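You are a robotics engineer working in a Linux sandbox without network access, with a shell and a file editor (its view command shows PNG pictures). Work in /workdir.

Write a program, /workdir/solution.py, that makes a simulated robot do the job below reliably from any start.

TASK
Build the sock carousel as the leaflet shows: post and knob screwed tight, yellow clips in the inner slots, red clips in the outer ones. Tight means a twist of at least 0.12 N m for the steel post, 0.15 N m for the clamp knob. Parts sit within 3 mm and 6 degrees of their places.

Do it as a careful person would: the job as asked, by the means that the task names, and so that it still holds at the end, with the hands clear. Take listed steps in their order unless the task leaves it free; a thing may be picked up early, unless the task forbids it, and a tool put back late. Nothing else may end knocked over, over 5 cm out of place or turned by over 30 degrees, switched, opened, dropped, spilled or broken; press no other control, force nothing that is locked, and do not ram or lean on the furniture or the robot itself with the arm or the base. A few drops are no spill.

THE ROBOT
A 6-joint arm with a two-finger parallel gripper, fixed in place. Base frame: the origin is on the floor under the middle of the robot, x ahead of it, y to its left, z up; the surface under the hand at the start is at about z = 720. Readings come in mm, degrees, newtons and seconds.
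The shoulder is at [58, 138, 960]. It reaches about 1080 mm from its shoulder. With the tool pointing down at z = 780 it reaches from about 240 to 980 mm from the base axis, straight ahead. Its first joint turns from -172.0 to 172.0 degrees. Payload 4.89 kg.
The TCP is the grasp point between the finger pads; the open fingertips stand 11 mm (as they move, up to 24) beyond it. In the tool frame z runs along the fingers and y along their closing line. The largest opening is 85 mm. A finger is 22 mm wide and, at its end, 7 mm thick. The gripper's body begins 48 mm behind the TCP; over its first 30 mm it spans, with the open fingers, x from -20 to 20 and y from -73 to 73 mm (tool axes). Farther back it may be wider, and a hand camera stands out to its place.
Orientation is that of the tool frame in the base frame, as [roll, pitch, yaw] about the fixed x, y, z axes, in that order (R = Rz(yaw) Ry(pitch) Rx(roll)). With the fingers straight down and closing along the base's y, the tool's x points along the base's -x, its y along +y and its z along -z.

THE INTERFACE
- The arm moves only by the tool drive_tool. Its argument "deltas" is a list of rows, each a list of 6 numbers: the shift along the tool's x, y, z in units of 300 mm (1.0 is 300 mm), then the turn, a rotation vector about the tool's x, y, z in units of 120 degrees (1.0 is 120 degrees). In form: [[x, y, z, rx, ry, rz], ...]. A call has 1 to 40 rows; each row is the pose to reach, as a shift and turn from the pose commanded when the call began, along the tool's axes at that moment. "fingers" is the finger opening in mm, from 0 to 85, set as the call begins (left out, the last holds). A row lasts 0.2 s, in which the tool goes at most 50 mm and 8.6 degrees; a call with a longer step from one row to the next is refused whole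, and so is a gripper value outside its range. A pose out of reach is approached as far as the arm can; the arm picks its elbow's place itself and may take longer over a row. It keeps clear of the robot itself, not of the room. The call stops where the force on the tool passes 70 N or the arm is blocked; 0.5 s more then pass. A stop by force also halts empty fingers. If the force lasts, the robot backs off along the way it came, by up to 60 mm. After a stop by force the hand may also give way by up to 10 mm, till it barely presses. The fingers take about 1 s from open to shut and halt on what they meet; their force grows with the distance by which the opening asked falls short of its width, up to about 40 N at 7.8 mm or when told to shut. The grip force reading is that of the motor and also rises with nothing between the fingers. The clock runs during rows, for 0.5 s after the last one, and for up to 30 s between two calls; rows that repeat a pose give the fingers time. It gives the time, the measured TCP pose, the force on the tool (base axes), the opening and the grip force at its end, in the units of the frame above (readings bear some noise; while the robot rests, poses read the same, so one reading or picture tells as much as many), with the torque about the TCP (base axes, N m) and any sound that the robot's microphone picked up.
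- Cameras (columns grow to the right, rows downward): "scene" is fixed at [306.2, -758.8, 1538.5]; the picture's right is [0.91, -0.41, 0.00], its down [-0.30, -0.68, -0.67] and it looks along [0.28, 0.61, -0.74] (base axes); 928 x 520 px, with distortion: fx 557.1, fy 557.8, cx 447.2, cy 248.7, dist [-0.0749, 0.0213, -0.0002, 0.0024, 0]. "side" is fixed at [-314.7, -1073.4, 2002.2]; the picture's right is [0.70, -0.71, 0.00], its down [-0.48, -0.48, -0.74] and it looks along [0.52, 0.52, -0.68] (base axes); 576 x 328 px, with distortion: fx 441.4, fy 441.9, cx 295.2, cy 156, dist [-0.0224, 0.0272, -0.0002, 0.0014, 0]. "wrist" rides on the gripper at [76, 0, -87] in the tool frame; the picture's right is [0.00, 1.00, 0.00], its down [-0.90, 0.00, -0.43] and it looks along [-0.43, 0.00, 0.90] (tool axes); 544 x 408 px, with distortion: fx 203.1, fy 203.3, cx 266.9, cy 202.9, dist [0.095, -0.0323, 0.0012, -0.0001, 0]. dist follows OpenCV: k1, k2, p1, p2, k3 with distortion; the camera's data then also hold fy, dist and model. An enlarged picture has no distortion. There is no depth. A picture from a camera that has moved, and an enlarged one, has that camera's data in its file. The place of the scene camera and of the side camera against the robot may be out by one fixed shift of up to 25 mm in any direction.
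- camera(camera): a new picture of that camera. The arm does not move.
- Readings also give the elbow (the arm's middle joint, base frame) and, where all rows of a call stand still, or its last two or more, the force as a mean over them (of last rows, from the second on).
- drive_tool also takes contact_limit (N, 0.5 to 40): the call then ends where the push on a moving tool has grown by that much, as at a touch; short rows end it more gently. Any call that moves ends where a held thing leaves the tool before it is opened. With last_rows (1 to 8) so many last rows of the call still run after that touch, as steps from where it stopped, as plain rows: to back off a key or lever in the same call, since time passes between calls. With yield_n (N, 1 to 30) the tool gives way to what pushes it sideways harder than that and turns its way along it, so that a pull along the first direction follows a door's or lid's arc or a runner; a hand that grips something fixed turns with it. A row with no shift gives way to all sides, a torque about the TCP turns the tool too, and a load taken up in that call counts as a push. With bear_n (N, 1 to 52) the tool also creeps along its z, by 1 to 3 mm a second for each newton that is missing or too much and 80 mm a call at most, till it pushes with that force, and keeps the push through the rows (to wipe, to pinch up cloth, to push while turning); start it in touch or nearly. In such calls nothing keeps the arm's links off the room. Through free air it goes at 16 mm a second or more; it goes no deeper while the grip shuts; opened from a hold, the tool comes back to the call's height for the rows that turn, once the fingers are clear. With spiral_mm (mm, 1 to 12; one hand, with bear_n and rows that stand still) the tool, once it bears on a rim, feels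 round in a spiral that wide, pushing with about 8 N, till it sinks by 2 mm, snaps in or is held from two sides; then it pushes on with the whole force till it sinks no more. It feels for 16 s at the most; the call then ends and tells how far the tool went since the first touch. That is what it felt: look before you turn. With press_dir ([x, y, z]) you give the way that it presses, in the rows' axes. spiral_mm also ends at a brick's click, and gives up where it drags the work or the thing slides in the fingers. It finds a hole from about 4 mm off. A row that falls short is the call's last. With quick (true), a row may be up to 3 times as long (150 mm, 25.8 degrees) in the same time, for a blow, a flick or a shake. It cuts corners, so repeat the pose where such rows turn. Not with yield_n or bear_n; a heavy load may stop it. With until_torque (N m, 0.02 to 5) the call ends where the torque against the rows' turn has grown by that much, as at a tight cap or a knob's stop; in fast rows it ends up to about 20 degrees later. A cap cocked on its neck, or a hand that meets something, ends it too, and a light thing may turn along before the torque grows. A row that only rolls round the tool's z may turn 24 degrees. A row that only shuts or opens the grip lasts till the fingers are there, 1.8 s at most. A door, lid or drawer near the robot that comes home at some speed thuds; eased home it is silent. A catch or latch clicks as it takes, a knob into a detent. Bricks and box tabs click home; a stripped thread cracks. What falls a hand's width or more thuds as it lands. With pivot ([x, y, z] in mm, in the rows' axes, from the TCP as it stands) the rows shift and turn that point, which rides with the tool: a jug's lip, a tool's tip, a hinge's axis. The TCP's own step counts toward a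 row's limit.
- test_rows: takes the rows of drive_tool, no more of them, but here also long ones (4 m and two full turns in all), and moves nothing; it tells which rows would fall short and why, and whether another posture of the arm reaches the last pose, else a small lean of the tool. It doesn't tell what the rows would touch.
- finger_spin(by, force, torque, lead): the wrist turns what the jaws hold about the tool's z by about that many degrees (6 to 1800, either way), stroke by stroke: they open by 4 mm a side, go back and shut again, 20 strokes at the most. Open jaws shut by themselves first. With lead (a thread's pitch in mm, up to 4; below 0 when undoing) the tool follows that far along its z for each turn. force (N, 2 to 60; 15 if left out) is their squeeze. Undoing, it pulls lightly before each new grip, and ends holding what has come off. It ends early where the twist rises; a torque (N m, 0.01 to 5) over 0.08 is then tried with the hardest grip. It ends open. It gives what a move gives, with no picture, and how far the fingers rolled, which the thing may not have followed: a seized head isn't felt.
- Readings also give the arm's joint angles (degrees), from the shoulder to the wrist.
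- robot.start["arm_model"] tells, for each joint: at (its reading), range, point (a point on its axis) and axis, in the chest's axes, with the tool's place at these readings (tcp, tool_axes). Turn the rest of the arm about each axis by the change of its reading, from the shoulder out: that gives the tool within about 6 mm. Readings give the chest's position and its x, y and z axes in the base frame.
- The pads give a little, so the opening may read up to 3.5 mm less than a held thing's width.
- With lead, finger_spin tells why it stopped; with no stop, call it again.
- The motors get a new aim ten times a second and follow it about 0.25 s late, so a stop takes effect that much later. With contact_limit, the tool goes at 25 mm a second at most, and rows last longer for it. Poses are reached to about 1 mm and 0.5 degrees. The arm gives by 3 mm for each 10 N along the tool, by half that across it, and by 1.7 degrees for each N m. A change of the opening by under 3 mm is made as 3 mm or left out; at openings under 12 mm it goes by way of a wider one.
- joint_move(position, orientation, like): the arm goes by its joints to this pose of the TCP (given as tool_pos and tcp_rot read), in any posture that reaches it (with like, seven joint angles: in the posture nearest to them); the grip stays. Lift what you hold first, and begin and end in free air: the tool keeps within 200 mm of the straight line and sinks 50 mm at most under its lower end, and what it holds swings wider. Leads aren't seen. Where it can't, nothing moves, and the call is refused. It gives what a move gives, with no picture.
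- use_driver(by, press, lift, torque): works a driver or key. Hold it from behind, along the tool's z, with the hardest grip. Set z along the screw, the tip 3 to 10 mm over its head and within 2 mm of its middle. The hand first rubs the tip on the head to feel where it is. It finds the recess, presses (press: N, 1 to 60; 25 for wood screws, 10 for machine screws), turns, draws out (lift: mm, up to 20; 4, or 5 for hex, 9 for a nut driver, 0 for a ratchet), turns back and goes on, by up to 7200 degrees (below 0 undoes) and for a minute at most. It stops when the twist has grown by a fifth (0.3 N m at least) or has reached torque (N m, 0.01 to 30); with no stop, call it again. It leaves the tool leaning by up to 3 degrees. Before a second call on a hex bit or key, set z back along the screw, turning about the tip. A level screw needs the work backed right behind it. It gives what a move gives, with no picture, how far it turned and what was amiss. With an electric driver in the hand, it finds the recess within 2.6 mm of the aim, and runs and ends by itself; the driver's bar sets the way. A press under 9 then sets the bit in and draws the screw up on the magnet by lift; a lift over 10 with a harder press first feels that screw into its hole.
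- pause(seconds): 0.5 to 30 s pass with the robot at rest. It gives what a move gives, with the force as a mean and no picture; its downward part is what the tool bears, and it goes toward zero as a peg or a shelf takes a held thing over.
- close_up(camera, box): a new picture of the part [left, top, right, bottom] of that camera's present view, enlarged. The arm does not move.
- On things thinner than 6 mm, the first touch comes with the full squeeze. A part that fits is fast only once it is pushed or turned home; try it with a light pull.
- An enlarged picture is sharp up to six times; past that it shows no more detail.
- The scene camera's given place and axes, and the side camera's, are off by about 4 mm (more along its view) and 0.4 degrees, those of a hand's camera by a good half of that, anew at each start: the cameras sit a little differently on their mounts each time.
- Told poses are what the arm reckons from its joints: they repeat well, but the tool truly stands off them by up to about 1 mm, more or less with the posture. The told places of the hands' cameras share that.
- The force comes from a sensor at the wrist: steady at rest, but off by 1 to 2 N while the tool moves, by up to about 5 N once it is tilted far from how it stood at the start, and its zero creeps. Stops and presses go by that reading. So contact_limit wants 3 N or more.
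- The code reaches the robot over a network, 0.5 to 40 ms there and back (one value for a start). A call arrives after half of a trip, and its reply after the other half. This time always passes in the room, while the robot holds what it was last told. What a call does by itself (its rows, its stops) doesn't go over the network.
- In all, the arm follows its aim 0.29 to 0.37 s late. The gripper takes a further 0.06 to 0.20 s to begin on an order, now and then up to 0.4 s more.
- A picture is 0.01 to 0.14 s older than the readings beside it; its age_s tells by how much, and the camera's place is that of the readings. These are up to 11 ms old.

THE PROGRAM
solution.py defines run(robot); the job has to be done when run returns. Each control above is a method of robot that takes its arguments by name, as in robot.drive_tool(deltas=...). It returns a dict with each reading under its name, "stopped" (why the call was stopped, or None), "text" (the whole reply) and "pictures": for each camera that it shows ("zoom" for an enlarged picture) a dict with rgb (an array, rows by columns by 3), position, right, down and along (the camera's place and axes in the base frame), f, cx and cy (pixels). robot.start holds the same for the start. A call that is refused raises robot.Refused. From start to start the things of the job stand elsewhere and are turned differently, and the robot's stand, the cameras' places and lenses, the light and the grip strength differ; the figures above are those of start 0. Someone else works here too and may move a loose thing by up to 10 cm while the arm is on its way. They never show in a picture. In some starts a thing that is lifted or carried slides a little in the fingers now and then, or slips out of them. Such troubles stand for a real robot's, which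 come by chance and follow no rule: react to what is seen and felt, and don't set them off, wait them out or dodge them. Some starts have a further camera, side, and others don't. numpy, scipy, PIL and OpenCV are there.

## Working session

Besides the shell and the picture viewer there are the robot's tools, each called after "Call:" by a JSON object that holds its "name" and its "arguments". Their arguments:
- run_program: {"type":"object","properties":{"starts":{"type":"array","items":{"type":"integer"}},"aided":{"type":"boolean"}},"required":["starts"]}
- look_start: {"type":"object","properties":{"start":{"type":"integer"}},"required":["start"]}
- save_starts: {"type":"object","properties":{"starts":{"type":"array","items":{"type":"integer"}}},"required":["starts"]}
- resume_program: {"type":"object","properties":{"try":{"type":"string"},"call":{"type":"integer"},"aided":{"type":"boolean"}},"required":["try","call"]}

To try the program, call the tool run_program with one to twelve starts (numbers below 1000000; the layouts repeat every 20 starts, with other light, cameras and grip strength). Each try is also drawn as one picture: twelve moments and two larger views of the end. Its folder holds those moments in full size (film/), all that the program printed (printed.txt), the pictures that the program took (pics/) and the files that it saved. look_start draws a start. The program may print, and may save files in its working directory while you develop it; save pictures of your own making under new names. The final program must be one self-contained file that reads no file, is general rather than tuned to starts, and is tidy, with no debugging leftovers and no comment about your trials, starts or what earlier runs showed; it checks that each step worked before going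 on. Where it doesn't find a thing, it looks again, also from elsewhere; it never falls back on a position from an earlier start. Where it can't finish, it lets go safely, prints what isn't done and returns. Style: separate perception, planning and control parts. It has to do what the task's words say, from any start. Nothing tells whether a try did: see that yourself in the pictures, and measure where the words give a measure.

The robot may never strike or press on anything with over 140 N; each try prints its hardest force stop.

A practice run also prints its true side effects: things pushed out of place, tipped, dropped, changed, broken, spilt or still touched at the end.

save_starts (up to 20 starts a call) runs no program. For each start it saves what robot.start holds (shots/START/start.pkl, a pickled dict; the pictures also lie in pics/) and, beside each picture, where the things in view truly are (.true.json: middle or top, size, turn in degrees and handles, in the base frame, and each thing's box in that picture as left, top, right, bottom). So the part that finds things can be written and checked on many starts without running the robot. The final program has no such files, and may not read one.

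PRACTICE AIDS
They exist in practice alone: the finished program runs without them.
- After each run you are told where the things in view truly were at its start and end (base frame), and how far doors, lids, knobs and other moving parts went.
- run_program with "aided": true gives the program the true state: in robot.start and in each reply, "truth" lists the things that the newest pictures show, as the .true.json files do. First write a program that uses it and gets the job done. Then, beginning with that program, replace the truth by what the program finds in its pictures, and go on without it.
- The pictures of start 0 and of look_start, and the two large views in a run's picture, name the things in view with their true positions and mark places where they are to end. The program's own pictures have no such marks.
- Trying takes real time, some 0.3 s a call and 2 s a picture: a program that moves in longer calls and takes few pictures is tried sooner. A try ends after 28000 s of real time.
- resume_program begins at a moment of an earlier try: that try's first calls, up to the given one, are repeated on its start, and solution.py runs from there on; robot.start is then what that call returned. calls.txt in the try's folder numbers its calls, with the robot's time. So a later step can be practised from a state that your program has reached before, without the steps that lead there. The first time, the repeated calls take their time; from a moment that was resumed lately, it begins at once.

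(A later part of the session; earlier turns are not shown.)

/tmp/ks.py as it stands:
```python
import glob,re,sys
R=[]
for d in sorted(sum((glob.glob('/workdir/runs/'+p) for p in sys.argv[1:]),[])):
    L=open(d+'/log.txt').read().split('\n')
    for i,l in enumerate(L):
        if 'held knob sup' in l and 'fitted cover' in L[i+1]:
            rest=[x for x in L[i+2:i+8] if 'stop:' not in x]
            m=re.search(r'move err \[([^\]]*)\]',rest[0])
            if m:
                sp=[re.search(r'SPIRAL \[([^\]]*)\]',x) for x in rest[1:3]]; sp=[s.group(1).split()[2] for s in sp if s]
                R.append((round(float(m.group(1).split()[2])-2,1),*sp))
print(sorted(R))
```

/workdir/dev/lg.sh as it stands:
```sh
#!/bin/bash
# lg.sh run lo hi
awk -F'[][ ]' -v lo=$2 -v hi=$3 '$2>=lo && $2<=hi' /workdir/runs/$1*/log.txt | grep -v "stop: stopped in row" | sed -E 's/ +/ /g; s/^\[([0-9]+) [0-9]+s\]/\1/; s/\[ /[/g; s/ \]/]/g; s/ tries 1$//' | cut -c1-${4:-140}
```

```bash
cd /workdir && python /tmp/ks.py '040*'; dev/lg.sh 040_start189 455 525 190
```

```text
[(7.2, '-2.4'), (7.3,), (7.3,), (7.4,), (7.6,), (7.7,), (7.7,), (7.8,), (7.8,), (7.9,), (7.9,), (8.0,)]
456 loose red clip sup 0.97 n167 shift [0.5 0.4 -0.6] turn [-0.5 -0.2 -0.4]
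457 move err [-0.29 0.39 -0.03] F [0.6 -0.5 0.1] gap 32.5
460 Trying again, since the red clip has left the fingers.
484 find_turn True 0.0
484 stock True {'red clip': 1} 9.6s level 719.2
484 new red clip [724.6 -253.8 728.3] yaw 67.3 tilt 86.5
484 route red clip [724.6 -253.8 728.3] yaw 67.3 tilt 86.5 cost 25.8 at [0. 21. 23.] lean 26/59 j6 -7/-106 open 40 1.7s
486 loose red clip sup 0.82 n178 shift [1.1 0.1 -0.2] turn [-0.1 -0.4 -0.4] tries 5
487 move err [-0.19 0.61 0.02] F [1.4 -1. 0.] gap 40.0
490 held red clip sup 0.87 n172 shift [1. -0.3 -2.5] turn [-0.9 -2.7 0.3] tries 39
492 held red clip sup 0.89 n125 shift [-0.2 0.3 -0.1] turn [-0.2 0.2 0.]
492 fitted arm sup 0.93 n265 shift [-0.5 0.1 1.2] turn [-0.1 -0.7 0.3]
494 move err [1.55 1.13 64.07] F [2.9 -1.2 3.5] gap 26.0
498 held red clip sup 0.92 n125 shift [0.3 -0. 0.1] turn [-0.1 0. -0.]
498 fitted arm sup 0.95 n265 shift [-0.6 0.1 0.1] turn [-0.1 -0.1 -0.3]
500 move err [0.94 0.97 63.94] F [3.4 -2.1 3.] gap 26.0
502 SPIRAL [-0.7 -2.6 -1.] [4.6 -2.1 7.] time_s: 947.5 tool_pos: [870.2, -123.8, 989.9] tcp_rot: [-179.4, 57.0, -113.8] ft_force: [4.6, -2.1, 7.0] mean force: [3.15, -1.91, 7.95] torque: [0.
505 held red clip sup 0.87 n131 shift [-0.7 0.9 0.3] turn [1. 0. 0.]
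505 fitted arm sup 0.92 n268 shift [-0.3 -0. -0.1] turn [-0. -0. -0.3]
507 move err [0.42 0.44 63.91] F [3.3 -1.9 2.5] gap 26.0
509 SPIRAL [1. -2.2 -0.8] [2.2 0. 8.1] time_s: 972.6 tool_pos: [871.5, -124.2, 990.1] tcp_rot: [179.3, 56.0, -115.6] ft_force: [2.2, 0.0, 8.1] mean force: [2.96, -1.73, 7.98] torque: [0.42, 
512 held red clip sup 0.87 n132 shift [0. 0.1 -0.] turn [0.2 -0. 0.]
512 fitted arm sup 0.94 n267 shift [-0.8 -0.8 -0.2] turn [0. 0.1 -0.9]
514 move err [0.97 1.42 64.42] F [3. -1.9 2.5] gap 26.0
516 SPIRAL [-0.6 0.4 -63.6] [3.1 -1.5 2.7] time_s: 989.6 tool_pos: [869.1, -121.9, 927.7] tcp_rot: [-178.6, 55.6, -114.7] ft_force: [3.1, -1.5, 2.7] mean force: [3.23, -2.0, 4.37] torque: [0
520 fitted red clip sup 0.94 n60 shift [0.4 1.2 -0.5] turn [1. -0.3 -0.3]
520 STEP check the carousel
522 fitted yellow clip sup 0.87 n27 shift [-1. 0.3 0.2] turn [-0.1 -0.1 0.5]
522 fitted yellow clip sup 0.88 n22 shift [-0.4 0.6 -0.] turn [0.1 -0.2 -1.3]
522 fitted yellow clip sup 0.88 n22 shift [-0.2 -0. -0.4] turn [0.3 0.4 -0.]
522 fitted yellow clip sup 0.92 n34 shift [-2. -0.1 -0.6] turn [-0. -0.8 -0.1]
522 fitted yellow clip sup 0.88 n23 shift [0.2 -0.7 -0.3] turn [0.2 -0.1 -0.7]
522 fitted red clip sup 0.80 n27 shift [-1.1 1.6 0.5] turn [-0.1 0. -0.4]
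522 fitted red clip sup 0.88 n21 shift [0.3 0.6 0.2] turn [-0. -0.1 -1.1]
522 UNSEEN red clip sup 0.23 n25 shift [0.2 -0.6 -0.3] turn [0.4 0.1 0.] tries 3
522 fitted red clip sup 0.90 n36 shift [-1.8 -0.1 -0.6] turn [-0.2 -1. -0.2]
522 fitted red clip sup 0.89 n24 shift [-0.4 0.4 -0.5] turn [0.1 -0.1 0.5]
524 fitted red clip sup 0.88 n22 shift [-0.6 -1.2 -0.8] turn [0.1 -0.1 -0.8]
525 move err [0. 0. 0.] F [0.2 -0.5 -0.5] gap 38.0
525 The carousel is built.
```

```bash
cd /workdir && echo 183; dev/lg.sh 040_start183 210 226 200; echo 185; dev/lg.sh 040_start185 40 53 200; dev/lg.sh 040_start185 117 127 200; echo 187; dev/lg.sh 040_start187 194 206 200
```

```text
183
210 move err [-0.43 -0.08 2.41] F [0.8 -0.5 0.8] gap 23.9
212 held arm sup 0.95 n135 shift [-0.3 -0.2 -0.4] turn [0. -0.1 -0.1]
215 fitted arm sup 0.99 n284 shift [-0.9 -0.3 -2.9] turn [0.4 -2.2 0.1]
215 STEP fit the cover
215 route cover [480.6 -555.4 718.4] yaw 0.1 tilt 0.3 cost 1.7 at [0. 0. 23.] lean 0/0 j6 -4/15 open 70 2.6s
217 loose cover sup 0.98 n232 shift [-0.2 -0.2 -0.] turn [-0.3 0.1 -0.]
218 move err [-0.03 0.05 0.25] F [-0.3 -0.4 0.] gap 69.9
221 held cover sup 0.91 n190 shift [0.3 0.1 -0.9] turn [-0.1 -0.2 0.]
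222 SOUND heard: thud
223 Trying again, since the cover has left the fingers.
185
43 carried to [780.65 -119.67 720.21]
43 route cover [985.1 -360.7 719.1] yaw 0.8 tilt 0.2 cost 8.8 at [0. -0. 24.] lean 26/26 j6 -15/0 open 70 0.1s
45 loose cover sup 0.92 n233 shift [0.1 0.4 -0.5] turn [-0.2 -0.6 -0.]
46 move err [0.18 0.18 0.41] F [-0.9 0.2 1.1] gap 69.9
49 held cover sup 0.85 n217 shift [-0.3 -1.3 -0.8] turn [0.1 -0.1 0.1]
51 Trying again, since the cover has left the fingers.
118 STEP fit the hub
118 route hub [725.6 -3.7 718.5] yaw 65.8 tilt 0.2 cost 0.3 at [0. 0. 29.] lean 0/0 j6 -3/3 open 72 0.1s
120 loose hub sup 0.99 n464 shift [-0.1 0.3 0.5] turn [0.1 0.2 0.]
121 move err [0.03 -0.32 -0.27] F [-0.2 0.2 0.] gap 72.5
124 Trying again, since the hub has left the fingers.
187
196 fitted arm sup 0.99 n297 shift [-0.6 0.6 -4.] turn [-1.6 -2.2 0.1]
196 STEP fit the cover
196 route cover [420.7 360.4 718.6] yaw 90.2 tilt 0.1 cost 1.7 at [0. 0. 23.] lean 0/0 j6 -1/-0 open 70 2.3s
198 loose cover sup 0.99 n233 shift [0.2 -0.5 0.1] turn [-0. -0.2 -0.]
199 move err [0.78 -0.71 -0.39] F [-0.5 0.6 0.2] gap 70.1
202 held cover sup 0.94 n192 shift [0. -0.8 -0.1] turn [0.1 -0.2 0.]
203 SOUND heard: thud
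204 Trying again, since the cover has left the fingers.
```

```bash
cd /workdir && grep -l "cover has left" runs/*/log.txt; for r in 183:218:223 185:46:51 187:199:204 185:121:125; do IFS=: read s a b <<<"$r"; echo == $s; awk -v a=$a -v b=$b '{n=$1+0} n>=a && n<=b' runs/040_start$s/calls.txt | cut -c1-420; done
```

```text
runs/021_start63/log.txt
runs/021_start64/log.txt
runs/021_start68/log.txt
runs/021_start76/log.txt
runs/021_start77/log.txt
runs/030_start127/log.txt
runs/040_start183/log.txt
runs/040_start185/log.txt
runs/040_start187/log.txt
== 183
218 408.7 s drive_tool
219 410.6 s drive_tool
220 412.0 s drive_tool
221 412.0 s close_up
222 415.3 s drive_tool
223 416.1 s drive_tool
== 185
46 113.0 s drive_tool
47 115.0 s drive_tool
48 116.5 s drive_tool
49 116.5 s close_up
50 121.1 s drive_tool
51 122.0 s drive_tool
== 187
199 389.3 s drive_tool
200 391.1 s drive_tool
201 392.6 s drive_tool
202 392.6 s close_up
203 395.5 s drive_tool
204 396.3 s drive_tool
== 185
121 257.3 s drive_tool
122 259.3 s drive_tool
123 260.7 s drive_tool
124 261.6 s drive_tool
125 265.0 s drive_tool
```

```bash
cd /workdir && cat src/e_control.py; sed -n 1,120p src/f_scout.py
```

```text
# ======================================================================================
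# Control
# ======================================================================================
class Trouble(Exception):
    """Something did not go as planned, and the table has to be looked over again."""


class Hand:
    """Moves the tool, works the fingers and takes pictures."""
    ROW_SHIFT, ROW_TURN, ROW_ROLL, MOST_ROWS = 46.0, 8.2, 23.0, 40

    def __init__(self, robot, lens):
        self.robot, self.lens = robot, lens
        self.read(robot.start)
        self.camera = robot.start["pictures"]["wrist"]

    def read(self, reply):
        self.tool = Pose(reply["tool_pos"], Rotation.from_euler("xyz", reply["tcp_rot"], degrees=True).as_matrix())
        self.gap, self.force, self.torque = reply["finger_gap"], np.array(reply["ft_force"]), np.array(reply["torque"])
        self.stopped = reply["stopped"]

    def send(self, rows, **options):
        """Rows of shifts in mm and turns in degrees; tells whether they all ran."""
        deltas = (np.array(rows, float) / (300, 300, 300, 120, 120, 120)).tolist()
        try:
            self.read(self.robot.drive_tool(deltas=deltas, **options))
        except self.robot.Refused as refusal:
            raise Trouble(f"a move was refused ({refusal})") from None
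        return not self.stopped

    def follow(self, poses, **options):
        """One row for each pose, in as many calls as it takes."""
        while poses:
            steps, poses = [self.tool.inv() @ pose for pose in poses[:self.MOST_ROWS]], poses[self.MOST_ROWS:]
            if not self.send([np.concatenate([step.p, rotation_vector(step.R)]) for step in steps], **options):
                return False
        return True

    def along(self, legs, pace=1.0, **options):
        """Follows closely spaced poses in rows as long as is allowed, and eases into the last."""
        poses, last = [], self.tool
        for leg in legs:
            for pose, following in zip(leg, leg[1:] + [None]):
                if following is None or max(np.divide(last.apart(following), (self.ROW_SHIFT, self.ROW_TURN))) > pace:
                    poses.append(pose)
                    last = pose
        if not poses:
            return True
        return self.follow(poses[:-1] + [([self.tool] + poses)[-2].towards(last, 0.75), last, last], **options)

    def line(self, goal, step, start=None):
        start = start or self.tool
        count = int(max(np.divide(start.apart(goal), (step, 6.0)))) + 1
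        return [start.towards(goal, share) for share in np.linspace(0, 1, count + 1)[1:]]

    def move(self, *goals, step=30.0, **options):
        """Straight to each goal in turn; tells whether nothing stopped it."""
        poses = []
        for goal in goals:
            poses += self.line(goal, step, poses[-1] if poses else None)
        return self.follow(poses + poses[-1:], **options)

    def set_fingers(self, opening):
        self.send([np.zeros(6)], fingers=float(np.clip(opening, 0, 85)))
        return self.gap

    def roll(self, angle, advance=0.0, step=ROW_ROLL, **options):
        """Turns about the tool's z while going along it; tells whether nothing stopped it."""
        count = int(np.ceil(abs(angle) / step))
        return self.send(np.outer(np.arange(1, count + 1) / count, (0, 0, advance, 0, 0, angle)), **options)

    def feel_in(self, direction, width, force):
        """Presses along a direction and feels round for a hole."""
        self.send(np.zeros((2, 6)), bear_n=force, spiral_mm=width, press_dir=(self.tool.R.T @ direction).tolist())

    def wide_view(self):
        height, width = self.camera["rgb"].shape[:2]
        return self.view_box(self.camera["cx"], 0.285 * height, 0.285 * width)

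    def view(self, points, margin=12.0):
        """An enlarged picture that takes in the points and a margin round them."""
        height, width = self.camera["rgb"].shape[:2]
        seen = (self.tool @ HAND_CAMERA).inv()(points)
        depth = np.maximum(seen[:, 2:], 30)
        rays = np.clip(seen[:, :2] / depth, -1.5, 1.5)
        square = np.minimum((rays ** 2).sum(1, keepdims=True), 2)
        bulge = 1 + self.camera["dist"][0] * square + self.camera["dist"][1] * square ** 2
        pixels = rays * bulge * self.camera["f"] + (self.camera["cx"], self.camera["cy"])
        spare = margin * self.camera["f"] / depth
        low = np.clip((pixels - spare).min(0), 0, (width, height))
        high = np.clip((pixels + spare).max(0), 0, (width, height))
        return self.view_box(*(low + high) / 2, max((high - low) * (1, width / height)) / 2)

    def view_box(self, column, row, half_width):
        size = np.array(self.camera["rgb"].shape[1::-1])
        half = np.clip(half_width / size[0], 1 / 10, 1 / 2.2) * size
        middle = np.clip((column, row), half, size - half)
        corners = np.concatenate([middle - half, middle + half]).astype(int).tolist()
        picture = self.robot.close_up(camera="wrist", box=corners)["pictures"]["zoom"]
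        return View(picture, self.lens, self.tool, self.gap)


class Mover:
    """Takes the hand, and what it holds, round the things on the table."""

    def __init__(self, hand, world):
        self.hand, self.world = hand, world
        self.held = self.grip = self.in_hand = None

    @property
    def held_pose(self):
        return self.hand.tool @ self.in_hand

    @property
    def load(self):
        return self.in_hand(self.held.shape.cloud[::3]) if self.held else None

    def travel(self, goal, opening=None):
        options = {} if opening is None or self.held else {"fingers": float(opening)}
        legs = self.world.obstacles().way(self.hand.tool, goal, max([self.hand.gap, *options.values()]), self.load)
        if legs is None:
            raise Trouble("there is no clear way")
        self.hand.along(legs, **options)
        self.check_hold()
        if max(self.hand.tool.apart(goal)) > 6:
            raise Trouble(f"the hand did not get there ({self.hand.stopped})")

    def holds(self):
        """Whether something is in the fingers, by their opening."""
        if self.held and self.hand.stopped:
            self.hand.set_fingers(0)
        if self.held and self.hand.gap < max(self.grip.width - 5, 0.55 * self.grip.width):
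            self.held = None
        return self.held is not None

    def check_hold(self):
        thing = self.held
        if thing and not self.holds():
            raise Trouble(f"the {thing.shape.name} has left the fingers")

    def take(self, thing, grip, tool):
        """Goes in by way of the hovering pose and shuts the fingers on a thing."""
        hover = tool @ Pose(-HOVER * Z)
        if self.hand.tool.apart(hover)[0] > 16:
            self.hand.move(hover)
        self.hand.move(tool, step=10, contact_limit=6)
        if self.hand.tool.apart(tool)[0] > 3 or abs(self.hand.set_fingers(0) - grip.width) > 3:
            self.hand.set_fingers(grip.width + 12)
            self.back_off()
            self.world.shunned.append((thing.shape, grip))
            raise Trouble(f"the fingers did not get hold of the {thing.shape.name}")
        self.held, self.grip, self.in_hand = thing, grip, grip.tool.inv()

    def let_go(self):
        self.held = None
        self.hand.set_fingers(self.grip.width + 12)
        self.back_off()

    def back_off(self, distance=HOVER):
        self.hand.move(self.hand.tool @ Pose(-distance * Z))

    def withdraw(self):
        """Lowers what is still held onto what lies under it, lets go, and raises the hand."""
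        if self.held:
            height = self.hand.tool.p[2] - self.world.level
            self.hand.move(self.hand.tool.shifted(-height * Z), step=5, contact_limit=4)
            self.let_go()
        self.rise()

    def rise(self):
        """Feels its way up."""
        self.hand.move(self.world.obstacles().above(self.hand.tool, self.world.level + 340), step=5, contact_limit=8)

    def view_held(self):
        return self.hand.view(self.held_pose(self.held.shape.corners))

    def view(self, points=None, margin=12.0):
        """A picture of the points, or a wide one, with the thing in hand left out."""
        view = self.hand.wide_view() if points is None else self.hand.view(points, margin)
        if self.held:
            view.screen_off(self.held.shape, self.held_pose)
        return view


# ======================================================================================
# Looking: joins perception, planning and control to keep track of the things
# ======================================================================================
class Scout:
    """Keeps the world's picture of the table up to date."""
    ROUND = [(570, 0, (28, -8, -44)), (695, -8, (-58, -34, -10, 14, 38)), (830, -20, (26, 2, -22, -46))]
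    OTHER_ROUND = [(790, -20, (-58, -34, -10, 14, 38)), (520, 0, (46, 10, -26, -62))]

    def __init__(self, mover):
        self.mover, self.hand, self.world = mover, mover.hand, mover.world
        self.lens = self.hand.lens

    def tour(self, arcs):
        """Wide pictures from above: each arc is a radius, a lean and the bearings of its stops."""
        views = []
        for radius, lean, turn in ((radius, lean, turn) for radius, lean, turns in arcs for turn in turns):
            tool = Pose(radius * heading(turn) + (self.world.level + 370) * Z, pointing_down(turn) @ rotation(lean * Y))
            if self.world.obstacles().clearance(tool, 85, self.mover.load) > ROOM:
                self.mover.travel(tool, 85)
                views.append(self.mover.view())
        return views

    def first_survey(self):
        views = self.tour(self.ROUND)
        self.lens.balance(views)
        self.take_stock(views, usual=True)
        self.calibrate()
        self.world.things = [thing for thing in self.world.things if thing.shape not in PARTS]
        if not self.take_stock(views, usual=True):
            self.survey(views)
        if not self.world.all(FOOT):
            raise Trouble("the foot is not in view")

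    def survey(self, views=None):
        """Looks the whole table over; if something is missing, the arms too, and the table from elsewhere."""
        views = views or self.tour(self.ROUND)
        if not self.take_stock(views) and not self.search_crown():
            self.take_stock(views + self.tour(self.OTHER_ROUND))

    def missing(self, shape, things):
        """How many of a kind are neither among some things nor in the hand."""
        return PARTS[shape] - sum(thing.shape is shape for thing in things + [self.mover.held] if thing)

    def view_crown(self, turn):
        """A picture of all the arms from above, with the hand turned by about an angle either way."""
        middle = self.world.all(FOOT)[0].pose(COVER_SEAT * Z)
        self.look_at(middle, 310, bearing(-self.hand.tool.R[:, 0]) + turn * np.array([1, -1, 0.6, -0.6, 0]))
        return self.mover.view(middle + np.insert(circle(CAROUSEL_RADIUS, 8), 2, 0, axis=1), 0)

    def search_crown(self):
        """Looks for small parts that have come to lie on the arms; tells whether nothing is missing now."""
        world = self.world
        lost = [shape for shape in (KNOB, *CLIP_SLOTS) if self.missing(shape, world.things) > 0]
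        if lost and world.all(ARM, fitted=True):
            middle = world.all(FOOT)[0].pose(COVER_SEAT * Z)
            plan = Plan([self.view_crown(turn) for turn in (0, 110)], middle[2], middle, CAROUSEL_RADIUS + 40)
            allowed = plan.within(middle[:2] + circle(CAROUSEL_RADIUS + 10), 0)
            for shape in lost:
                rests = [Pose() if rest is IN_RACK else rest for rest in shape.rests]
                known = [thing for thing in world.all(shape) if thing.middle[2] > world.level + HUB_SEAT]
                seen = detect(plan, shape, rests, allowed, self.missing(shape, world.things), known, 0.6, world.doubted)
                world.things += [Thing(shape, fit.pose) for fit in seen]
        return all(self.missing(shape, world.things) < 1 for shape in PARTS)

    def take_stock(self, views, usual=False):
        """Finds everything anew, in its usual attitude or in any; tells whether nothing is missing."""
        world, plan = self.world, Plan(views, self.world.level, (760, -100), 760)
        world.table = plan.table() if world.table is None else world.table
        if world.table is None:
            raise Trouble("the table is not in view")
        allowed = plan.within(world.table, 3) & (np.linalg.norm(plan.grid - world.reach.base[:2], axis=2) < 1170)
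        leaflet = plan.leaflet(world.table)
        leaflets = world.all(LEAFLET) if leaflet is None else [Thing(LEAFLET, leaflet)]
        for thing in leaflets:
            allowed &= ~plan.covered([Thing(LEAFLET_SHADE, thing.pose)])
        complete = self.find_carousel(plan, allowed)
        found = world.carousel() + leaflets
        for shape, count in FIXTURES.items():
            seen = detect(plan, shape, shape.rests, allowed, count, found, 0.15, former=world.all(shape))
            found += [Thing(shape, thing.pose) for thing in (seen if len(seen) == count else world.all(shape) or seen)]
        found += [thing for thing in world.loose() if self.is_still_there(thing, views)]
        for shape in PARTS:
            count = self.missing(shape, found)
            rests = shape.rests[:1 + (shape is ARM)] if usual else shape.rests
            seen = ([] if count < 1 else detect_post(plan, allowed, found, world.doubted, not usual) if shape is POST
                    else detect(plan, shape, rests, allowed, count, found, 0.55, world.doubted))
            found += [Thing(shape, thing.pose) for thing in seen]
            complete &= len(seen) >= count
        world.things = found
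        return complete

    def is_still_there(self, thing, views):
        """Measures a loose thing again; what no view shows is taken to be where it was."""
        fit = fit_loose(thing, views_of(views, thing.look, thing.pose))
        if fit.support > 0.55:
            thing.pose = fit.pose
        return fit.support > 0.55 or fit.seen < 30

    def find_carousel(self, plan, allowed):
        """Finds the foot, moves what is built on it along, and leaves that out of the plan."""
        world = self.world
        seen = detect(plan, FOOT, FOOT.rests, allowed, 1, least=0.3)
        if seen and not world.all(FOOT):
            world.things.append(Thing(FOOT, upright(seen[0].pose.p)))
            world.things[-1].fitted = True
        elif seen:
            self.follow_foot(seen[0], 3.0)
            self.find_turn(plan.views)
        for view, thing in itertools.product(plan.views, world.carousel()[1:]):
            view.screen_off(thing.shape, thing.pose)
        plan.maps.clear()
        return bool(seen)

    def follow_foot(self, fit, tolerance):
        """Shifts the carousel to where the foot is seen, if that is farther off than the tolerance."""
        shift = (fit.pose.p - self.world.all(FOOT)[0].pose.p) * (1, 1, 0)
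        if np.linalg.norm(shift) > tolerance:
            self.world.move_carousel(Pose(shift))
```

```bash
cd /workdir && for d in runs/039_* runs/040_*; do echo "$d: $(grep -A6 'route cover' $d/log.txt | grep -E 'loose cover|held cover|left the' | sed -E 's/\[[0-9]+ [0-9]+s\] +//; s/turn.*//; s/ n[0-9]+//' | tr -s ' ' | tr '\n' ';' | cut -c1-260)"; done; ls runs/040_start183 | head -30; ls runs/040_start183 | grep -E "o02(1[7-9]|2[0-3])"
```

```text
runs/039_start170: loose cover sup 0.99 shift [ 0.7 0.2 -0.2] ;held cover sup 0.92 shift [-0.8 -0.4 -0.7] ;held cover sup 0.86 shift [-0.8 0.1 0.2] ;
runs/039_start171: loose cover sup 0.99 shift [-0.8 -0.1 1.2] ;held cover sup 0.90 shift [ 1.3 2.7 -0.5] ;held cover sup 0.90 shift [0.2 0.2 0.1] ;
runs/039_start172: loose cover sup 0.99 shift [ 0.7 0.1 -0.4] ;held cover sup 0.92 shift [ 0.8 0.6 -0.2] ;held cover sup 0.90 shift [-0.1 0.5 -0.6] ;loose cover sup 0.99 shift [-0.2 -0.2 0.4] ;held cover sup 0.91 shift [ 0.7 0.2 -0.5] ;held cover sup 0.83 shift [ 0.3 -0.1 0.3] ;
runs/039_start173: loose cover sup 0.76 shift [0.2 0.6 0.3] ;loose cover sup 0.76 shift [0. 0.6 0.5] ;loose cover sup 0.75 shift [0.2 0.7 0.3] ;loose cover sup 0.76 shift [0. 0.8 0.1] ;loose cover sup 0.79 shift [0.1 0.5 0.4] ;loose cover sup 0.76 shift [0. 0.8 0. ] ;loose cover
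runs/039_start174: loose cover sup 0.94 shift [-0.2 1.1 0.4] ;held cover sup 0.90 shift [ 0.2 -0.3 -0.4] ;held cover sup 0.85 shift [-0.7 -0.6 -0.1] ;
runs/039_start175: loose cover sup 0.88 shift [ 0.5 0.2 -0. ] ;held cover sup 0.91 shift [ 0.3 0. -0.2] ;held cover sup 0.91 shift [-1.2 -1.3 -0. ] ;loose cover sup 0.99 shift [ 0.1 -0. -0.1] ;held cover sup 0.89 shift [ 0.9 -0.6 0.5] ;held cover sup 0.83 shift [ 0.3 -0.2 -0.2] 
runs/039_start176: loose cover sup 0.98 shift [-0.9 0.5 -0. ] ;held cover sup 0.94 shift [-0.1 -0.1 -1. ] ;held cover sup 0.92 shift [-0. 1.2 -0.1] ;loose cover sup 0.99 shift [-1.3 -0.9 0.6] ;held cover sup 0.93 shift [-0.6 -0. 0. ] ;held cover sup 0.85 shift [-0.5 -0.2 -0.3] ;
runs/039_start177: loose cover sup 0.98 shift [ 0.1 -0.1 -0.1] ;held cover sup 0.95 shift [-0.4 0.1 -0.9] ;held cover sup 0.85 shift [ 0.2 0. -0.2] ;
runs/039_start178: loose cover sup 0.98 shift [0.1 0.5 0. ] ;held cover sup 0.91 shift [-0.4 -0.7 -0.2] ;held cover sup 0.89 shift [-0.3 0. 0.3] ;
runs/039_start179: loose cover sup 0.99 shift [-0. 0.4 0.3] ;held cover sup 0.92 shift [ 0.1 0.6 -1.6] ;held cover sup 0.88 shift [ 0.8 -0.1 0.1] ;
runs/039_start180: loose cover sup 0.99 shift [-1.1 4.7 -5.8] ;held cover sup 0.90 shift [-0.7 -0.9 -0.5] ;held cover sup 0.85 shift [-0. 0. -0.] ;
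runs/039_start181: loose cover sup 0.98 shift [-0.2 1.4 0.6] ;held cover sup 0.92 shift [-0.1 1. -0.2] ;held cover sup 0.87 shift [-0. -0.7 -0.2] ;
runs/040_start182: loose cover sup 0.99 shift [-1.2 0.6 0.2] ;held cover sup 0.91 shift [-0.3 -0.8 -0.7] ;held cover sup 0.88 shift [-0.8 -1.3 0. ] ;loose cover sup 0.99 shift [ 0. 0.2 -0.1] ;held cover sup 0.89 shift [ 0.5 -1.5 -1.1] ;held cover sup 0.84 shift [ 1.2 -0.2 0.4] ;
runs/040_start183: loose cover sup 0.99 shift [-0.1 0.2 -0.1] ;held cover sup 0.91 shift [ 0.6 -0.1 0.1] ;held cover sup 0.93 shift [ 0.2 -0.2 0.1] ;loose cover sup 0.98 shift [-0.2 -0.2 -0. ] ;held cover sup 0.91 shift [ 0.3 0.1 -0.9] ;stop: stopped in row 13: the held thing le
runs/040_start184: loose cover sup 0.99 shift [-0.1 0.4 0.5] ;held cover sup 0.92 shift [-0.2 -0.4 -1.1] ;held cover sup 0.89 shift [-0. -0.4 0.1] ;loose cover sup 0.99 shift [-0.2 -0.2 0.3] ;held cover sup 0.90 shift [-0.4 -0. -0.5] ;held cover sup 0.88 shift [-0.1 0. 0.3] ;
runs/040_start185: loose cover sup 0.92 shift [ 0.1 0.4 -0.5] ;held cover sup 0.85 shift [-0.3 -1.3 -0.8] ;stop: stopped in row 19: the held thing left the tool; the commanded pose is now the measured one;Trying again, since the cover has left the fingers.;loose cover sup 0.98 s
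runs/040_start186: loose cover sup 0.99 shift [-0.5 0.2 -0.3] ;held cover sup 0.89 shift [-0.1 1.2 -0.8] ;held cover sup 0.88 shift [ 0.1 -0.2 0.2] ;loose cover sup 0.97 shift [-0. 0.1 -0.2] ;held cover sup 0.85 shift [-0.5 0.8 -0.7] ;held cover sup 0.85 shift [-0.3 0.3 0.3] ;
runs/040_start187: loose cover sup 0.95 shift [0. 0.5 0.8] ;held cover sup 0.93 shift [ 0.3 0.1 -0.7] ;held cover sup 0.92 shift [ 0.6 -0.8 0. ] ;loose cover sup 0.99 shift [ 0.2 -0.5 0.1] ;held cover sup 0.94 shift [ 0. -0.8 -0.1] ;stop: stopped in row 11: the held thing left t
runs/040_start188: loose cover sup 0.98 shift [-0.7 0.2 0.6] ;held cover sup 0.93 shift [-0.2 1.2 -0.7] ;held cover sup 0.86 shift [-0. -0.3 -0.6] ;
runs/040_start189: loose cover sup 0.99 shift [ 0.6 0.5 -0.1] ;held cover sup 0.92 shift [ 0.1 0.2 -0.8] ;held cover sup 0.83 shift [-0.2 -0.1 0.3] ;stop: stopped in row 5: the held thing left the tool; the commanded pose is now the measured one;
runs/040_start190: loose cover sup 0.99 shift [-0.3 0.2 0.1] ;held cover sup 0.90 shift [-0.1 0.2 -0.6] ;held cover sup 0.83 shift [ 0.7 0.4 -0.1] ;
runs/040_start191: loose cover sup 0.98 shift [-0.1 -0. 0.5] ;held cover sup 0.91 shift [-0.2 -0.7 0. ] ;held cover sup 0.90 shift [-0.3 -0. 10.3] ;loose cover sup 0.98 shift [ 0.5 1.7 -6. ] ;held cover sup 0.89 shift [ 0.7 -0.7 -1.3] ;held cover sup 0.89 shift [0.3 0.4 0.2] ;
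runs/040_start192: loose cover sup 0.99 shift [-0.9 0.9 0.6] ;held cover sup 0.90 shift [-1. 0.5 -0.7] ;held cover sup 0.87 shift [-0.3 -0.5 0.1] ;loose cover sup 0.97 shift [-0. 1.1 0.3] ;held cover sup 0.88 shift [-0.4 -0.4 -0.7] ;held cover sup 0.86 shift [-0.1 0.4 0.3] ;
runs/040_start193: loose cover sup 0.95 shift [-0.3 -0.4 0.2] ;held cover sup 0.86 shift [ 0.9 0. -0.6] ;held cover sup 0.89 shift [ 0.6 -0.7 0. ] ;
calls.txt
ck0000.pkl
ck0032.pkl
ck0075.pkl
ck0104.pkl
ck0118.pkl
ck0136.pkl
ck0154.pkl
ck0174.pkl
ck0192.pkl
ck0215.pkl
ck0223.pkl
ck0247.pkl
ck0273.pkl
ck0294.pkl
ck0340.pkl
ck0353.pkl
ck0371.pkl
ck0384.pkl
ck0398.pkl
ck0411.pkl
ck0424.pkl
ck0437.pkl
ck0450.pkl
ck0463.pkl
ck0477.pkl
ck0479.pkl
ck0480.pkl
film
film.png
o0217_loose.jpg
o0221_held.jpg
```

```bash
cd /workdir && cat src/b_parts.py; cat dev/harness.py
```

```text
# ======================================================================================
# Models of the parts, the things around them, and the hand
# ======================================================================================
TABLE_HEIGHT = 720.0
THREAD_LEAD = 1.25
POST_SEAT, HUB_SEAT, COVER_SEAT, KNOB_SEAT = 24.0, 144.0, 186.0, 196.0     # above the foot's underside
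SHAFT_LENGTH, POST_LENGTH = 120.0, 184.0
IN_STAND, IN_RACK = Pose(5 * Z), Pose(70 * Z)                               # how the post and the clips are laid out
RACK_TOP = 34.0                                                             # what is lower is hidden in the rack
INNER_SLOT, OUTER_SLOT = 67.0, 122.0                                        # along an arm, from its peg
POCKETS = [upright(18 * heading(72 * k) + 42 * Z, 72 * k) for k in range(5)]   # the arms' poses on the hub
FOOT_RADIUS, FOOT_TOP, CAROUSEL_RADIUS = 72.0, 13.0, 165.0
PALM = -47.0
HAND_CAMERA = Pose((76, 0, -87), axes_from((-0.4315, 0, 0.9021), (-0.9021, 0, -0.4315)))


def finger_tip(gap):
    """How far the fingertips stand beyond the TCP at this opening."""
    return np.sqrt(57.5 ** 2 - (gap / 2 - 5.7) ** 2) - 33


def finger_boxes(gap):
    half, tip = gap / 2, finger_tip(gap)
    right = np.array([[(-11, half, tip - 8), (11, half + 7.5, tip)],
                      [(-11, half, tip - 40), (11, half + 13.5, tip - 7)],
                      [(-14, half + 2, tip - 58), (14, half + 24, tip - 38)],
                      [(-19, half + 12, tip - 70), (19, half + 33, tip - 44)]])
    left = right.copy()
    left[:, :, 1] = -right[:, ::-1, 1]
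    return np.vstack([right, left])


BODY_BOXES = np.array([[(-20, -66, -95), (20, 66, PALM - 1)],
                       [(-40, -40, -150), (40, 40, -72)],
                       [(-57, -20, -128), (-38, 20, -84)],
                       [(30, -20, -128), (104, 20, -76)]], float)


def behind_hand(points, gap):
    """Which points (in the tool's frame) the hand hides from its own camera."""
    return behind(HAND_CAMERA.p, points, np.vstack([finger_boxes(gap), BODY_BOXES[:1]]) + [[-1.0], [1.0]])


class Shape:
    """A kind of thing: its colour, convex solids, the rims of its blind holes, and how it can rest.

    period is the turn about its own z that leaves it the same (0 for a round thing), trials the turns that
    look alike from afar; rests are rotation vectors from upright, the usual one first.
    """

    def __init__(self, name, colour, solids, rims=(), period=0, trials=(0,), rests=((0, 0, 0),), spacing=4.0):
        self.name, self.colour, self.solids, self.rims = name, colour, solids, rims
        self.period, self.trials, self.spacing, self.is_round = period, trials, spacing, period < 90
        self.corners = np.vstack(solids)
        self.centre = (self.corners.min(0) + self.corners.max(0)) / 2
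        self.radius = np.linalg.norm(self.corners - self.centre, axis=1).max()
        self.boxes = np.array([(solid.min(0), solid.max(0)) for solid in solids])
        self.rests = [self.resting(rotation(vector)) for vector in rests]

    def cloud(self):
        return np.vstack([surface(solid, self.spacing) for solid in self.solids])

    def resting(self, R):
        """Its pose with these axes when it lies on z = 0 with its middle over the origin."""
        middle = R @ self.centre
        return Pose((-middle[0], -middle[1], -(self.corners @ R[2]).min()), R)


def slab(outline, z0, z1, edge):
    """A convex outline drawn out from z0 to z1, with chamfers of the given size."""
    low, high = outline.min(0), outline.max(0)
    inner = (low + high) / 2 + (outline - (low + high) / 2) * (1 - 2 * edge / (high - low))
    return layers((inner, z0), (outline, z0 + edge), (outline, z1 - edge), (inner, z1))


def arm_solids():
    def piece(*outline):
        return slab(np.array(outline, float), -10, 0, 0.4)

    end = rounded(130.65, 146, -12, 12, 5)[4:12]
    bar = np.array([(22, 5.65), (141, 5.65), (141, 12), (22, 12)])
    return [piece((-5, -6), (12, -6), (12, 6), (-5, 6)),
            piece((10, -6), (22, -12), (58.35, -12), (58.35, 12), (22, 12), (10, 6)),
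            piece(*rectangle(75.65, 113.35, -12, 12)), piece((130.65, -12), *end, (130.65, 12)),
            piece(*bar), piece(*bar * (1, -1)),
            layers((rectangle(-5, 5, -5, 5), -9), (rectangle(-5, 5, -5, 5), -35), (rectangle(-4, 4, -4, 4), -36))]


def clip_shape(colour):
    head = slab(rounded(-12.9, 12.9, -8.9, 8.9, 2), 0, 12, 1.35)
    body = layers((rectangle(-8, 8, -5, 5), 1), (rectangle(-8, 8, -5, 5), -54), (rectangle(-4, 4, -5, 5), -64))
    shape = Shape(colour + " clip", colour, [head, body], period=180, trials=(0, 45, 90, 135),
                  rests=CLIP_RESTS + [UPRIGHT, OVER])
    shape.rests.insert(0, IN_RACK)
    return shape


UPRIGHT, ON_SIDE, OVER, CLIP_RESTS = (0, 0, 0), (90, 0, 0), (180, 0, 0), [(86.5, 0, 0), (0, 85, 0)]
MIRROR = "mirror"       # no colour of its own
FOOT = Shape("foot", "teal", [lathe((FOOT_RADIUS, 0), (FOOT_RADIUS, 11), (70, FOOT_TOP), count=64),
                              lathe((15, 12), (14, POST_SEAT))])
POST = Shape("post", MIRROR, [lathe((11, 0), (11, SHAFT_LENGTH), count=24),
                              lathe((4, SHAFT_LENGTH), (4, POST_LENGTH - 1), (3, POST_LENGTH), count=16)],
             [layers((circle(11, 24), SHAFT_LENGTH)), layers((circle(3.05, 16), POST_LENGTH))], rests=[ON_SIDE])
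POST_TOP = Shape("post's top", "white", [lathe((11, SHAFT_LENGTH - 0.5), (11, SHAFT_LENGTH), count=24),
                                         POST.solids[1]])
POST_GLEAM = Shape("lying post's bright stripe", "grey", [solid * (0.72, 0.72, 1) for solid in POST.solids])
POST_GLEAM.centre = SHAFT_LENGTH / 2 * Z
POST_TOP.rests, POST_GLEAM.rests = [Pose()], [Pose((0, SHAFT_LENGTH / 2, 11), rotation(ON_SIDE))]
HUB = Shape("hub", "teal", [slab(circle(29, 48), 0, 32, 1)],
            [pocket(layers((rectangle(-5.35, 5.35, -5.35, 5.35), -10))) for pocket in POCKETS]
            + [layers((circle(4.55, 12), z)) for z in (0, 32)],
            period=72, trials=(0, 18, 36, 54), rests=[UPRIGHT, OVER, ON_SIDE])
ARM = Shape("arm", "white", arm_solids(), period=360, trials=(0, 180),
            rests=[(0, 10.4, 0), OVER, ON_SIDE, (-90, 0, 0)])
COVER = Shape("cover", "white", [slab(circle(28, 48), 0, 10, 1)], [layers((circle(4.55, 12), 10))])
KNOB = Shape("knob", "teal", [lathe((15.6, 4.4), (15.6, 18.5), (11, 21.3), (4, 22)), lathe((11.3, 0), (11.3, 5))]
             + [lathe((3.7, 4.4), (3.7, 18.2), count=10) + 13.5 * heading(36 * k) for k in range(10)],
             [layers((circle(4.2, 12), 0))], period=36, trials=(0, 18), rests=[UPRIGHT, OVER, ON_SIDE])
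YELLOW_CLIP, RED_CLIP = clip_shape("yellow"), clip_shape("red")
TRAY = Shape("tray", "wood", [box(-135, 135, -57, 57, 0, 4), box(-135, 135, 53, 61, 0, 30),
                              box(-135, 135, -61, -53, 0, 30)], period=180)
RACK = Shape("rack", "wood", [box(-125, 125, -22.5, 22.5, 0, 32)], period=180, spacing=6)
STAND = Shape("stand", "wood", [box(-35, 35, -35, 35, 0, 28)], period=90, spacing=6)
LEAFLET = Shape("leaflet", "white", [layers((rectangle(0, 195, -215, 215), 0), (rectangle(144, 150, -215, 215), 272))],
                spacing=10)
LEAFLET_SHADE = Shape("ground behind the leaflet", "white", [layers((rectangle(0, 1, -215, 215), 0),
                                                                    (rectangle(700, 701, -480, 480), 1))])
CROWN = Shape("room that the arms will take", "white", [lathe((CAROUSEL_RADIUS, 172), (CAROUSEL_RADIUS, COVER_SEAT))],
              spacing=8)
PARTS = {POST: 1, HUB: 1, ARM: 5, COVER: 1, KNOB: 1, YELLOW_CLIP: 5, RED_CLIP: 5}      # in the leaflet's order
CLIP_SLOTS = {YELLOW_CLIP: INNER_SLOT, RED_CLIP: OUTER_SLOT}
FIXTURES = {TRAY: 1, RACK: 2, STAND: 1}


class Thing:
    """One thing in the room, where it is believed to be."""

    def __init__(self, shape, pose):
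        self.shape, self.pose, self.fitted = shape, pose, False

    @property
    def middle(self):
        return self.pose(self.shape.centre)

    @property
    def top(self):
        return self.pose(self.shape.corners)[:, 2].max()

    @property
    def cloud(self):
        return self.pose(self.shape.cloud)

    @property
    def look(self):
        """The shape by which it is recognised from above."""
        return self.shape if self.shape is not POST else POST_TOP if self.pose.tilt < 30 else POST_GLEAM

    @property
    def marks(self):
        return self.pose(self.look.corners)

    def hides(self, eye, points):
        """Which points lie behind it, seen from an eye."""
        return behind(self.pose.inv()(eye), self.pose.inv()(points), self.shape.boxes)


# ---- dev harness (not in the final build)
import pickle, time, os, sys, builtins
np.set_printoptions(precision=2, suppress=True, linewidth=220)
SHAPES = {k: v for k, v in list(globals().items()) if isinstance(v, Shape)}
class Counting:
    def __init__(s, robot, n=0): s._r = robot; s.start = robot.start; s.Refused = robot.Refused; s.n = n; s.t = robot.start.get('time_s', 0); s.last = robot.start
    def __getattr__(s, k):
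        f = getattr(s._r, k)
        def call(**kw):
            s.n += 1; r = f(**kw)
            if 'time_s' in r: s.t = r['time_s']; s.last = r
            if r.get('stopped'): print('   stop:', r['stopped'][:22] if 'as was asked' in r['stopped'] or 'amount asked' in r['stopped'] else r['stopped'][:200])
            for line in r.get('text', '').split('\n'):
                if any(w in line.lower() for w in ('sound', 'heard', 'thud', 'click', 'crack', 'microph')): print('SOUND', line[:120])
            return r
        return call
ROB = None
def print(*a, **k):
    with open('log.txt', 'a') as f: builtins.print('[%d %.0fs]' % (ROB.n, ROB.t), *a, **k, file=f)
    if str(a[0])[:4] in ('Tryi', 'Not ', 'The ', 'SOUN', 'CHAO'): builtins.print('[%d]' % ROB.n, *a, flush=True)
def fp(p): return '%s yaw %.1f tilt %.1f' % (p.p.round(1), p.yaw, p.tilt)
_fit = Fit.__init__; FITS = []; COUNT = [0]
def _fit_init(self, shape, guess, *a, **k):
    _fit(self, shape, guess, *a, **k); self.guess = guess; COUNT[0] += 1
Fit.__init__ = _fit_init
def overlay(name, fits):
    v = fits[-1].views[-1]; im = np.clip(v.smooth, 0, 255).astype(np.uint8)[:, :, ::-1].copy()
    for f in fits:
        if f.views[-1] is v:
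            e = f.found[-1]
            for p, m in zip(e.pixels, e.matched): cv2.circle(im, tuple(np.round(p * 16).astype(int)), 14, (255, 0, 0) if m else (255, 0, 255), -1, shift=4)
    cv2.imwrite('o%04d_%s.jpg' % (ROB.n, name), im)
def note(x, name, before, tries):
    d = before.inv() @ x.pose; c = x.shape.centre
    print('  ', name, x.shape.name, 'sup %.2f n%d' % (x.support, x.seen), 'shift', (x.pose(c) - before(c)).round(1), 'turn', (before.R @ rotation_vector(d.R)).round(1), 'tries', tries)
    FITS[:] = [y for y in FITS if y.views[-1] is x.views[-1]] + [x]
    overlay(name, FITS) if len(FITS) == 1 else overlay(FITS[0].label, FITS)
    x.label = name
QUIET = [0]
_held = fit_held
def fit_held(shape, guess, view, floor):
    COUNT[0] = 0; x = _held(shape, guess, view, floor); note(x, 'held', guess, COUNT[0]); return x
_loose = fit_loose
_anyhow = fit_anyhow
def fit_anyhow(first, views, level):
    COUNT[0] = 0; x = _anyhow(first, views, level); FITS.clear(); note(x, 'anyhow', first.pose, COUNT[0]); overlay('anyside', [Fit(x.shape, x.pose, views[:1], (.1,) * 6, reach=1, floor=x.floor)]); return x
def fit_loose(thing, views):
    COUNT[0] = 0; x = _loose(thing, views)
    if not QUIET[0]: note(x, 'loose', thing.pose, COUNT[0])
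    elif x.support < 0.6: print('   again', thing.shape.name, fp(thing.pose), 'sup %.2f n%d' % (x.support, x.seen))
    return x
_fitted = Scout.sight_fitted
def sight_fitted(self, view, thing, slack, least=0.35):
    COUNT[0] = 0; x = _fitted(self, view, thing, slack, least); note(x or _fitted(self, view, thing, slack, -1) or Fit(thing.look, thing.pose, [view], slack), 'fitted' if x else 'UNSEEN', thing.pose, COUNT[0]); return x
Scout.sight_fitted = sight_fitted
_turn = Scout.find_turn
def find_turn(self, views):
    h = self.world.all(HUB, fitted=True); y = h[0].pose.yaw if h else 0; r = _turn(self, views)
    if h: print('   find_turn', r, round(wrap(h[0].pose.yaw - y), 1))
    return r
Scout.find_turn = find_turn
_wait = World.waiting_pose
def wait(self, tool, aside, *a):
    r = _wait(self, tool, aside, *a)
    if r is None: print('   WAIT none, lean %.0f' % (180 - tool.tilt)); return r
    d = r.p - tool.p
    if abs(np.linalg.norm(d) - aside) > 1: print('   WAIT shifted', d, 'lean %.0f' % (180 - r.tilt))
    return r
World.waiting_pose = wait
_roll = Hand.roll
def roll(self, angle, *a, **k):
    R = self.tool.R; r = _roll(self, angle, *a, **k)
    if 'until_torque' in k and angle > 5: print('   roll asked %.0f' % angle, 'off by %.1f' % wrap(rotation_vector(R.T @ self.tool.R)[2] - angle), 'ran' if r else 'MET after %.1f' % (rotation_vector(R.T @ self.tool.R)[2] % 360), 'T', self.torque, 'F', self.force)
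    return r
Hand.roll = roll
_tighten = Job.tighten
def tighten(self, o):
    n = ROB.n; r = _tighten(self, o); print('   TIGHTEN %.2f' % r, 'calls', ROB.n - n); return r
Job.tighten = tighten
_take = Mover.take
def take(self, *a):
    _take(self, *a)
    if self.held.shape is POST: print('   GRIPFORCE', ROB.last['finger_force'])
Mover.take = take
_carry = Job.carry
def carry(self, route, site, over):
    print('   CARRY', self.world.all(FOOT)[0].pose.p, '->', site, 'over', round(over), self.world.handle().shape.name); r = _carry(self, route, site, over); print('   carried to', self.world.all(FOOT)[0].pose.p); return r
Job.carry = carry
_route = World.route
def route(self, thing, goals, rise, *a):
    t = time.process_time(); r = _route(self, thing, goals, rise, *a)
    if r is None: print('   route', thing.shape.name, fp(thing.pose), None, '%.1fs' % (time.process_time() - t))
    else:
        a, b = thing.pose @ r.grip.tool, r.goal @ r.grip.tool
        print('   route', thing.shape.name, fp(thing.pose), 'cost %.1f' % r.cost, 'at', r.grip.tool.p.round(), 'lean %.0f/%.0f j6 %.0f/%.0f' % (180 - a.tilt, 180 - b.tilt, self.reach.roll(a), self.reach.roll(b)), 'open', r.opening, '' if r.final else 'VIA ' + fp(r.goal), '%.1fs' % (time.process_time() - t))
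    return r
World.route = route
_move = Hand.follow
def move(self, goals, **k):
    r = _move(self, goals, **k)
    if 'contact_limit' in k or os.environ.get('ALLMOVES'): print('   move err', self.tool.p - goals[-1].p, 'F', self.force, 'gap', self.gap)
    return r
Hand.follow = move
_feel = Hand.feel_in
def feel(self, *a):
    p = self.tool.p; _feel(self, *a); print('   SPIRAL', self.tool.p - p, self.force, ROB.last['text'][:200].replace('\n', ' '))
Hand.feel_in = feel
_stock = Scout.take_stock
def stock(self, *a, **k):
    t = time.process_time(); old = list(self.world.things); QUIET[0] = 1; r = _stock(self, *a, **k); QUIET[0] = 0
    print('   stock', r, dict(collections.Counter(t.shape.name for t in self.world.loose())), '%.1fs' % (time.process_time() - t), 'level %.1f' % self.world.level)
    if any(t.shape in PARTS for t in old):
        for x in self.world.loose():
            if x not in old: print('     new', x.shape.name, fp(x.pose))
    return r
Scout.take_stock = stock
class Pk(pickle.Pickler):
    def persistent_id(s, o):
        if isinstance(o, Shape): return next(k for k, v in SHAPES.items() if v is o)
        if o is ROB: return 'ROB'
        if isinstance(o, type) and o.__name__ in globals() and globals()[o.__name__] is o: return 'cls:' + o.__name__
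class OldGrip:
    def __new__(c, *a): return Grip(*a)
class Un(pickle.Unpickler):
    def persistent_load(s, k): return ROB if k == 'ROB' else OldGrip if k == 'cls:Grip' else globals()[k[4:]] if k.startswith('cls:') else SHAPES[k]
JOB = [None]; _box = Hand.view_box
def view_box(self, *a):
    v = _box(self, *a); j = JOB[0]; nm = lambda s: next(k for k, x in SHAPES.items() if x is s); m = j.mover
    with open('snap.pkl', 'ab') as f: pickle.dump((ROB.n, self.tool.p, self.tool.R, self.gap, m.held and (nm(m.held.shape), m.in_hand.p, m.in_hand.R), [(nm(t.shape), t.pose.p, t.pose.R, t.fitted) for t in j.world.things]), f)
    return v
Hand.view_box = view_box
_next = Job.steps_left; SAVED = set(); LAST = [None]
def steps_left(self):
    JOB[0] = self
    if ROB.n not in SAVED:
        SAVED.add(ROB.n); self.hand.camera = {k: (v if k != 'rgb' else np.zeros(v.shape[:2] + (0,))) for k, v in self.hand.camera.items()}
        with open('ck%04d.pkl' % ROB.n, 'wb') as f: Pk(f).dump(self)
    r = _next(self)
    if r and (len(r) != LAST[0]): LAST[0] = len(r); print('STEP', r[0][0])
    if r and STOP and STOP in r[0][0]: return []
    return r
Job.steps_left = steps_left
_travel = Mover.travel; CHAOS = {}; RNG = [None]
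def travel(self, goal, opening=None):
    # dev only: drop the thing in hand on purpose, to practise the recovery
    if self.held and CHAOS.get(self.held.shape.name, [0, 0])[0] > 0:
        if RNG[0] is None: RNG[0] = np.random.default_rng(int(abs(self.hand.tool.p[0]) * 1000))
        c = CHAOS[self.held.shape.name]
        if RNG[0].random() < c[1]:
            c[0] -= 1
            legs = self.world.obstacles().way(self.hand.tool, goal, self.hand.gap, self.load); poses = sum(legs, [])
            k = int(RNG[0].random() * len(poses)) + 1; left = k; part = []
            for leg in legs:
                if left > 0: part.append(leg[:left]); left -= len(leg)
            self.hand.along(part); print('CHAOS drop', self.held.shape.name, 'share %.2f' % (k / len(poses)), 'at', self.held_pose.p.round())
            self.hand.set_fingers(self.grip.width + 6); self.hand.set_fingers(0); self.check_hold()
    return _travel(self, goal, opening)
Mover.travel = travel
_run = run
def run(robot):
    global ROB
    if RESUME:
        ROB = Counting(robot, int(RESUME[-8:-4])); job = Un(open(RESUME, 'rb')).load()
        JOB[0] = job
        if EXPERIMENT: EXPERIMENT(job)
        else: job.work(); job.finish()
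    else:
        ROB = Counting(robot); _run(ROB)
```

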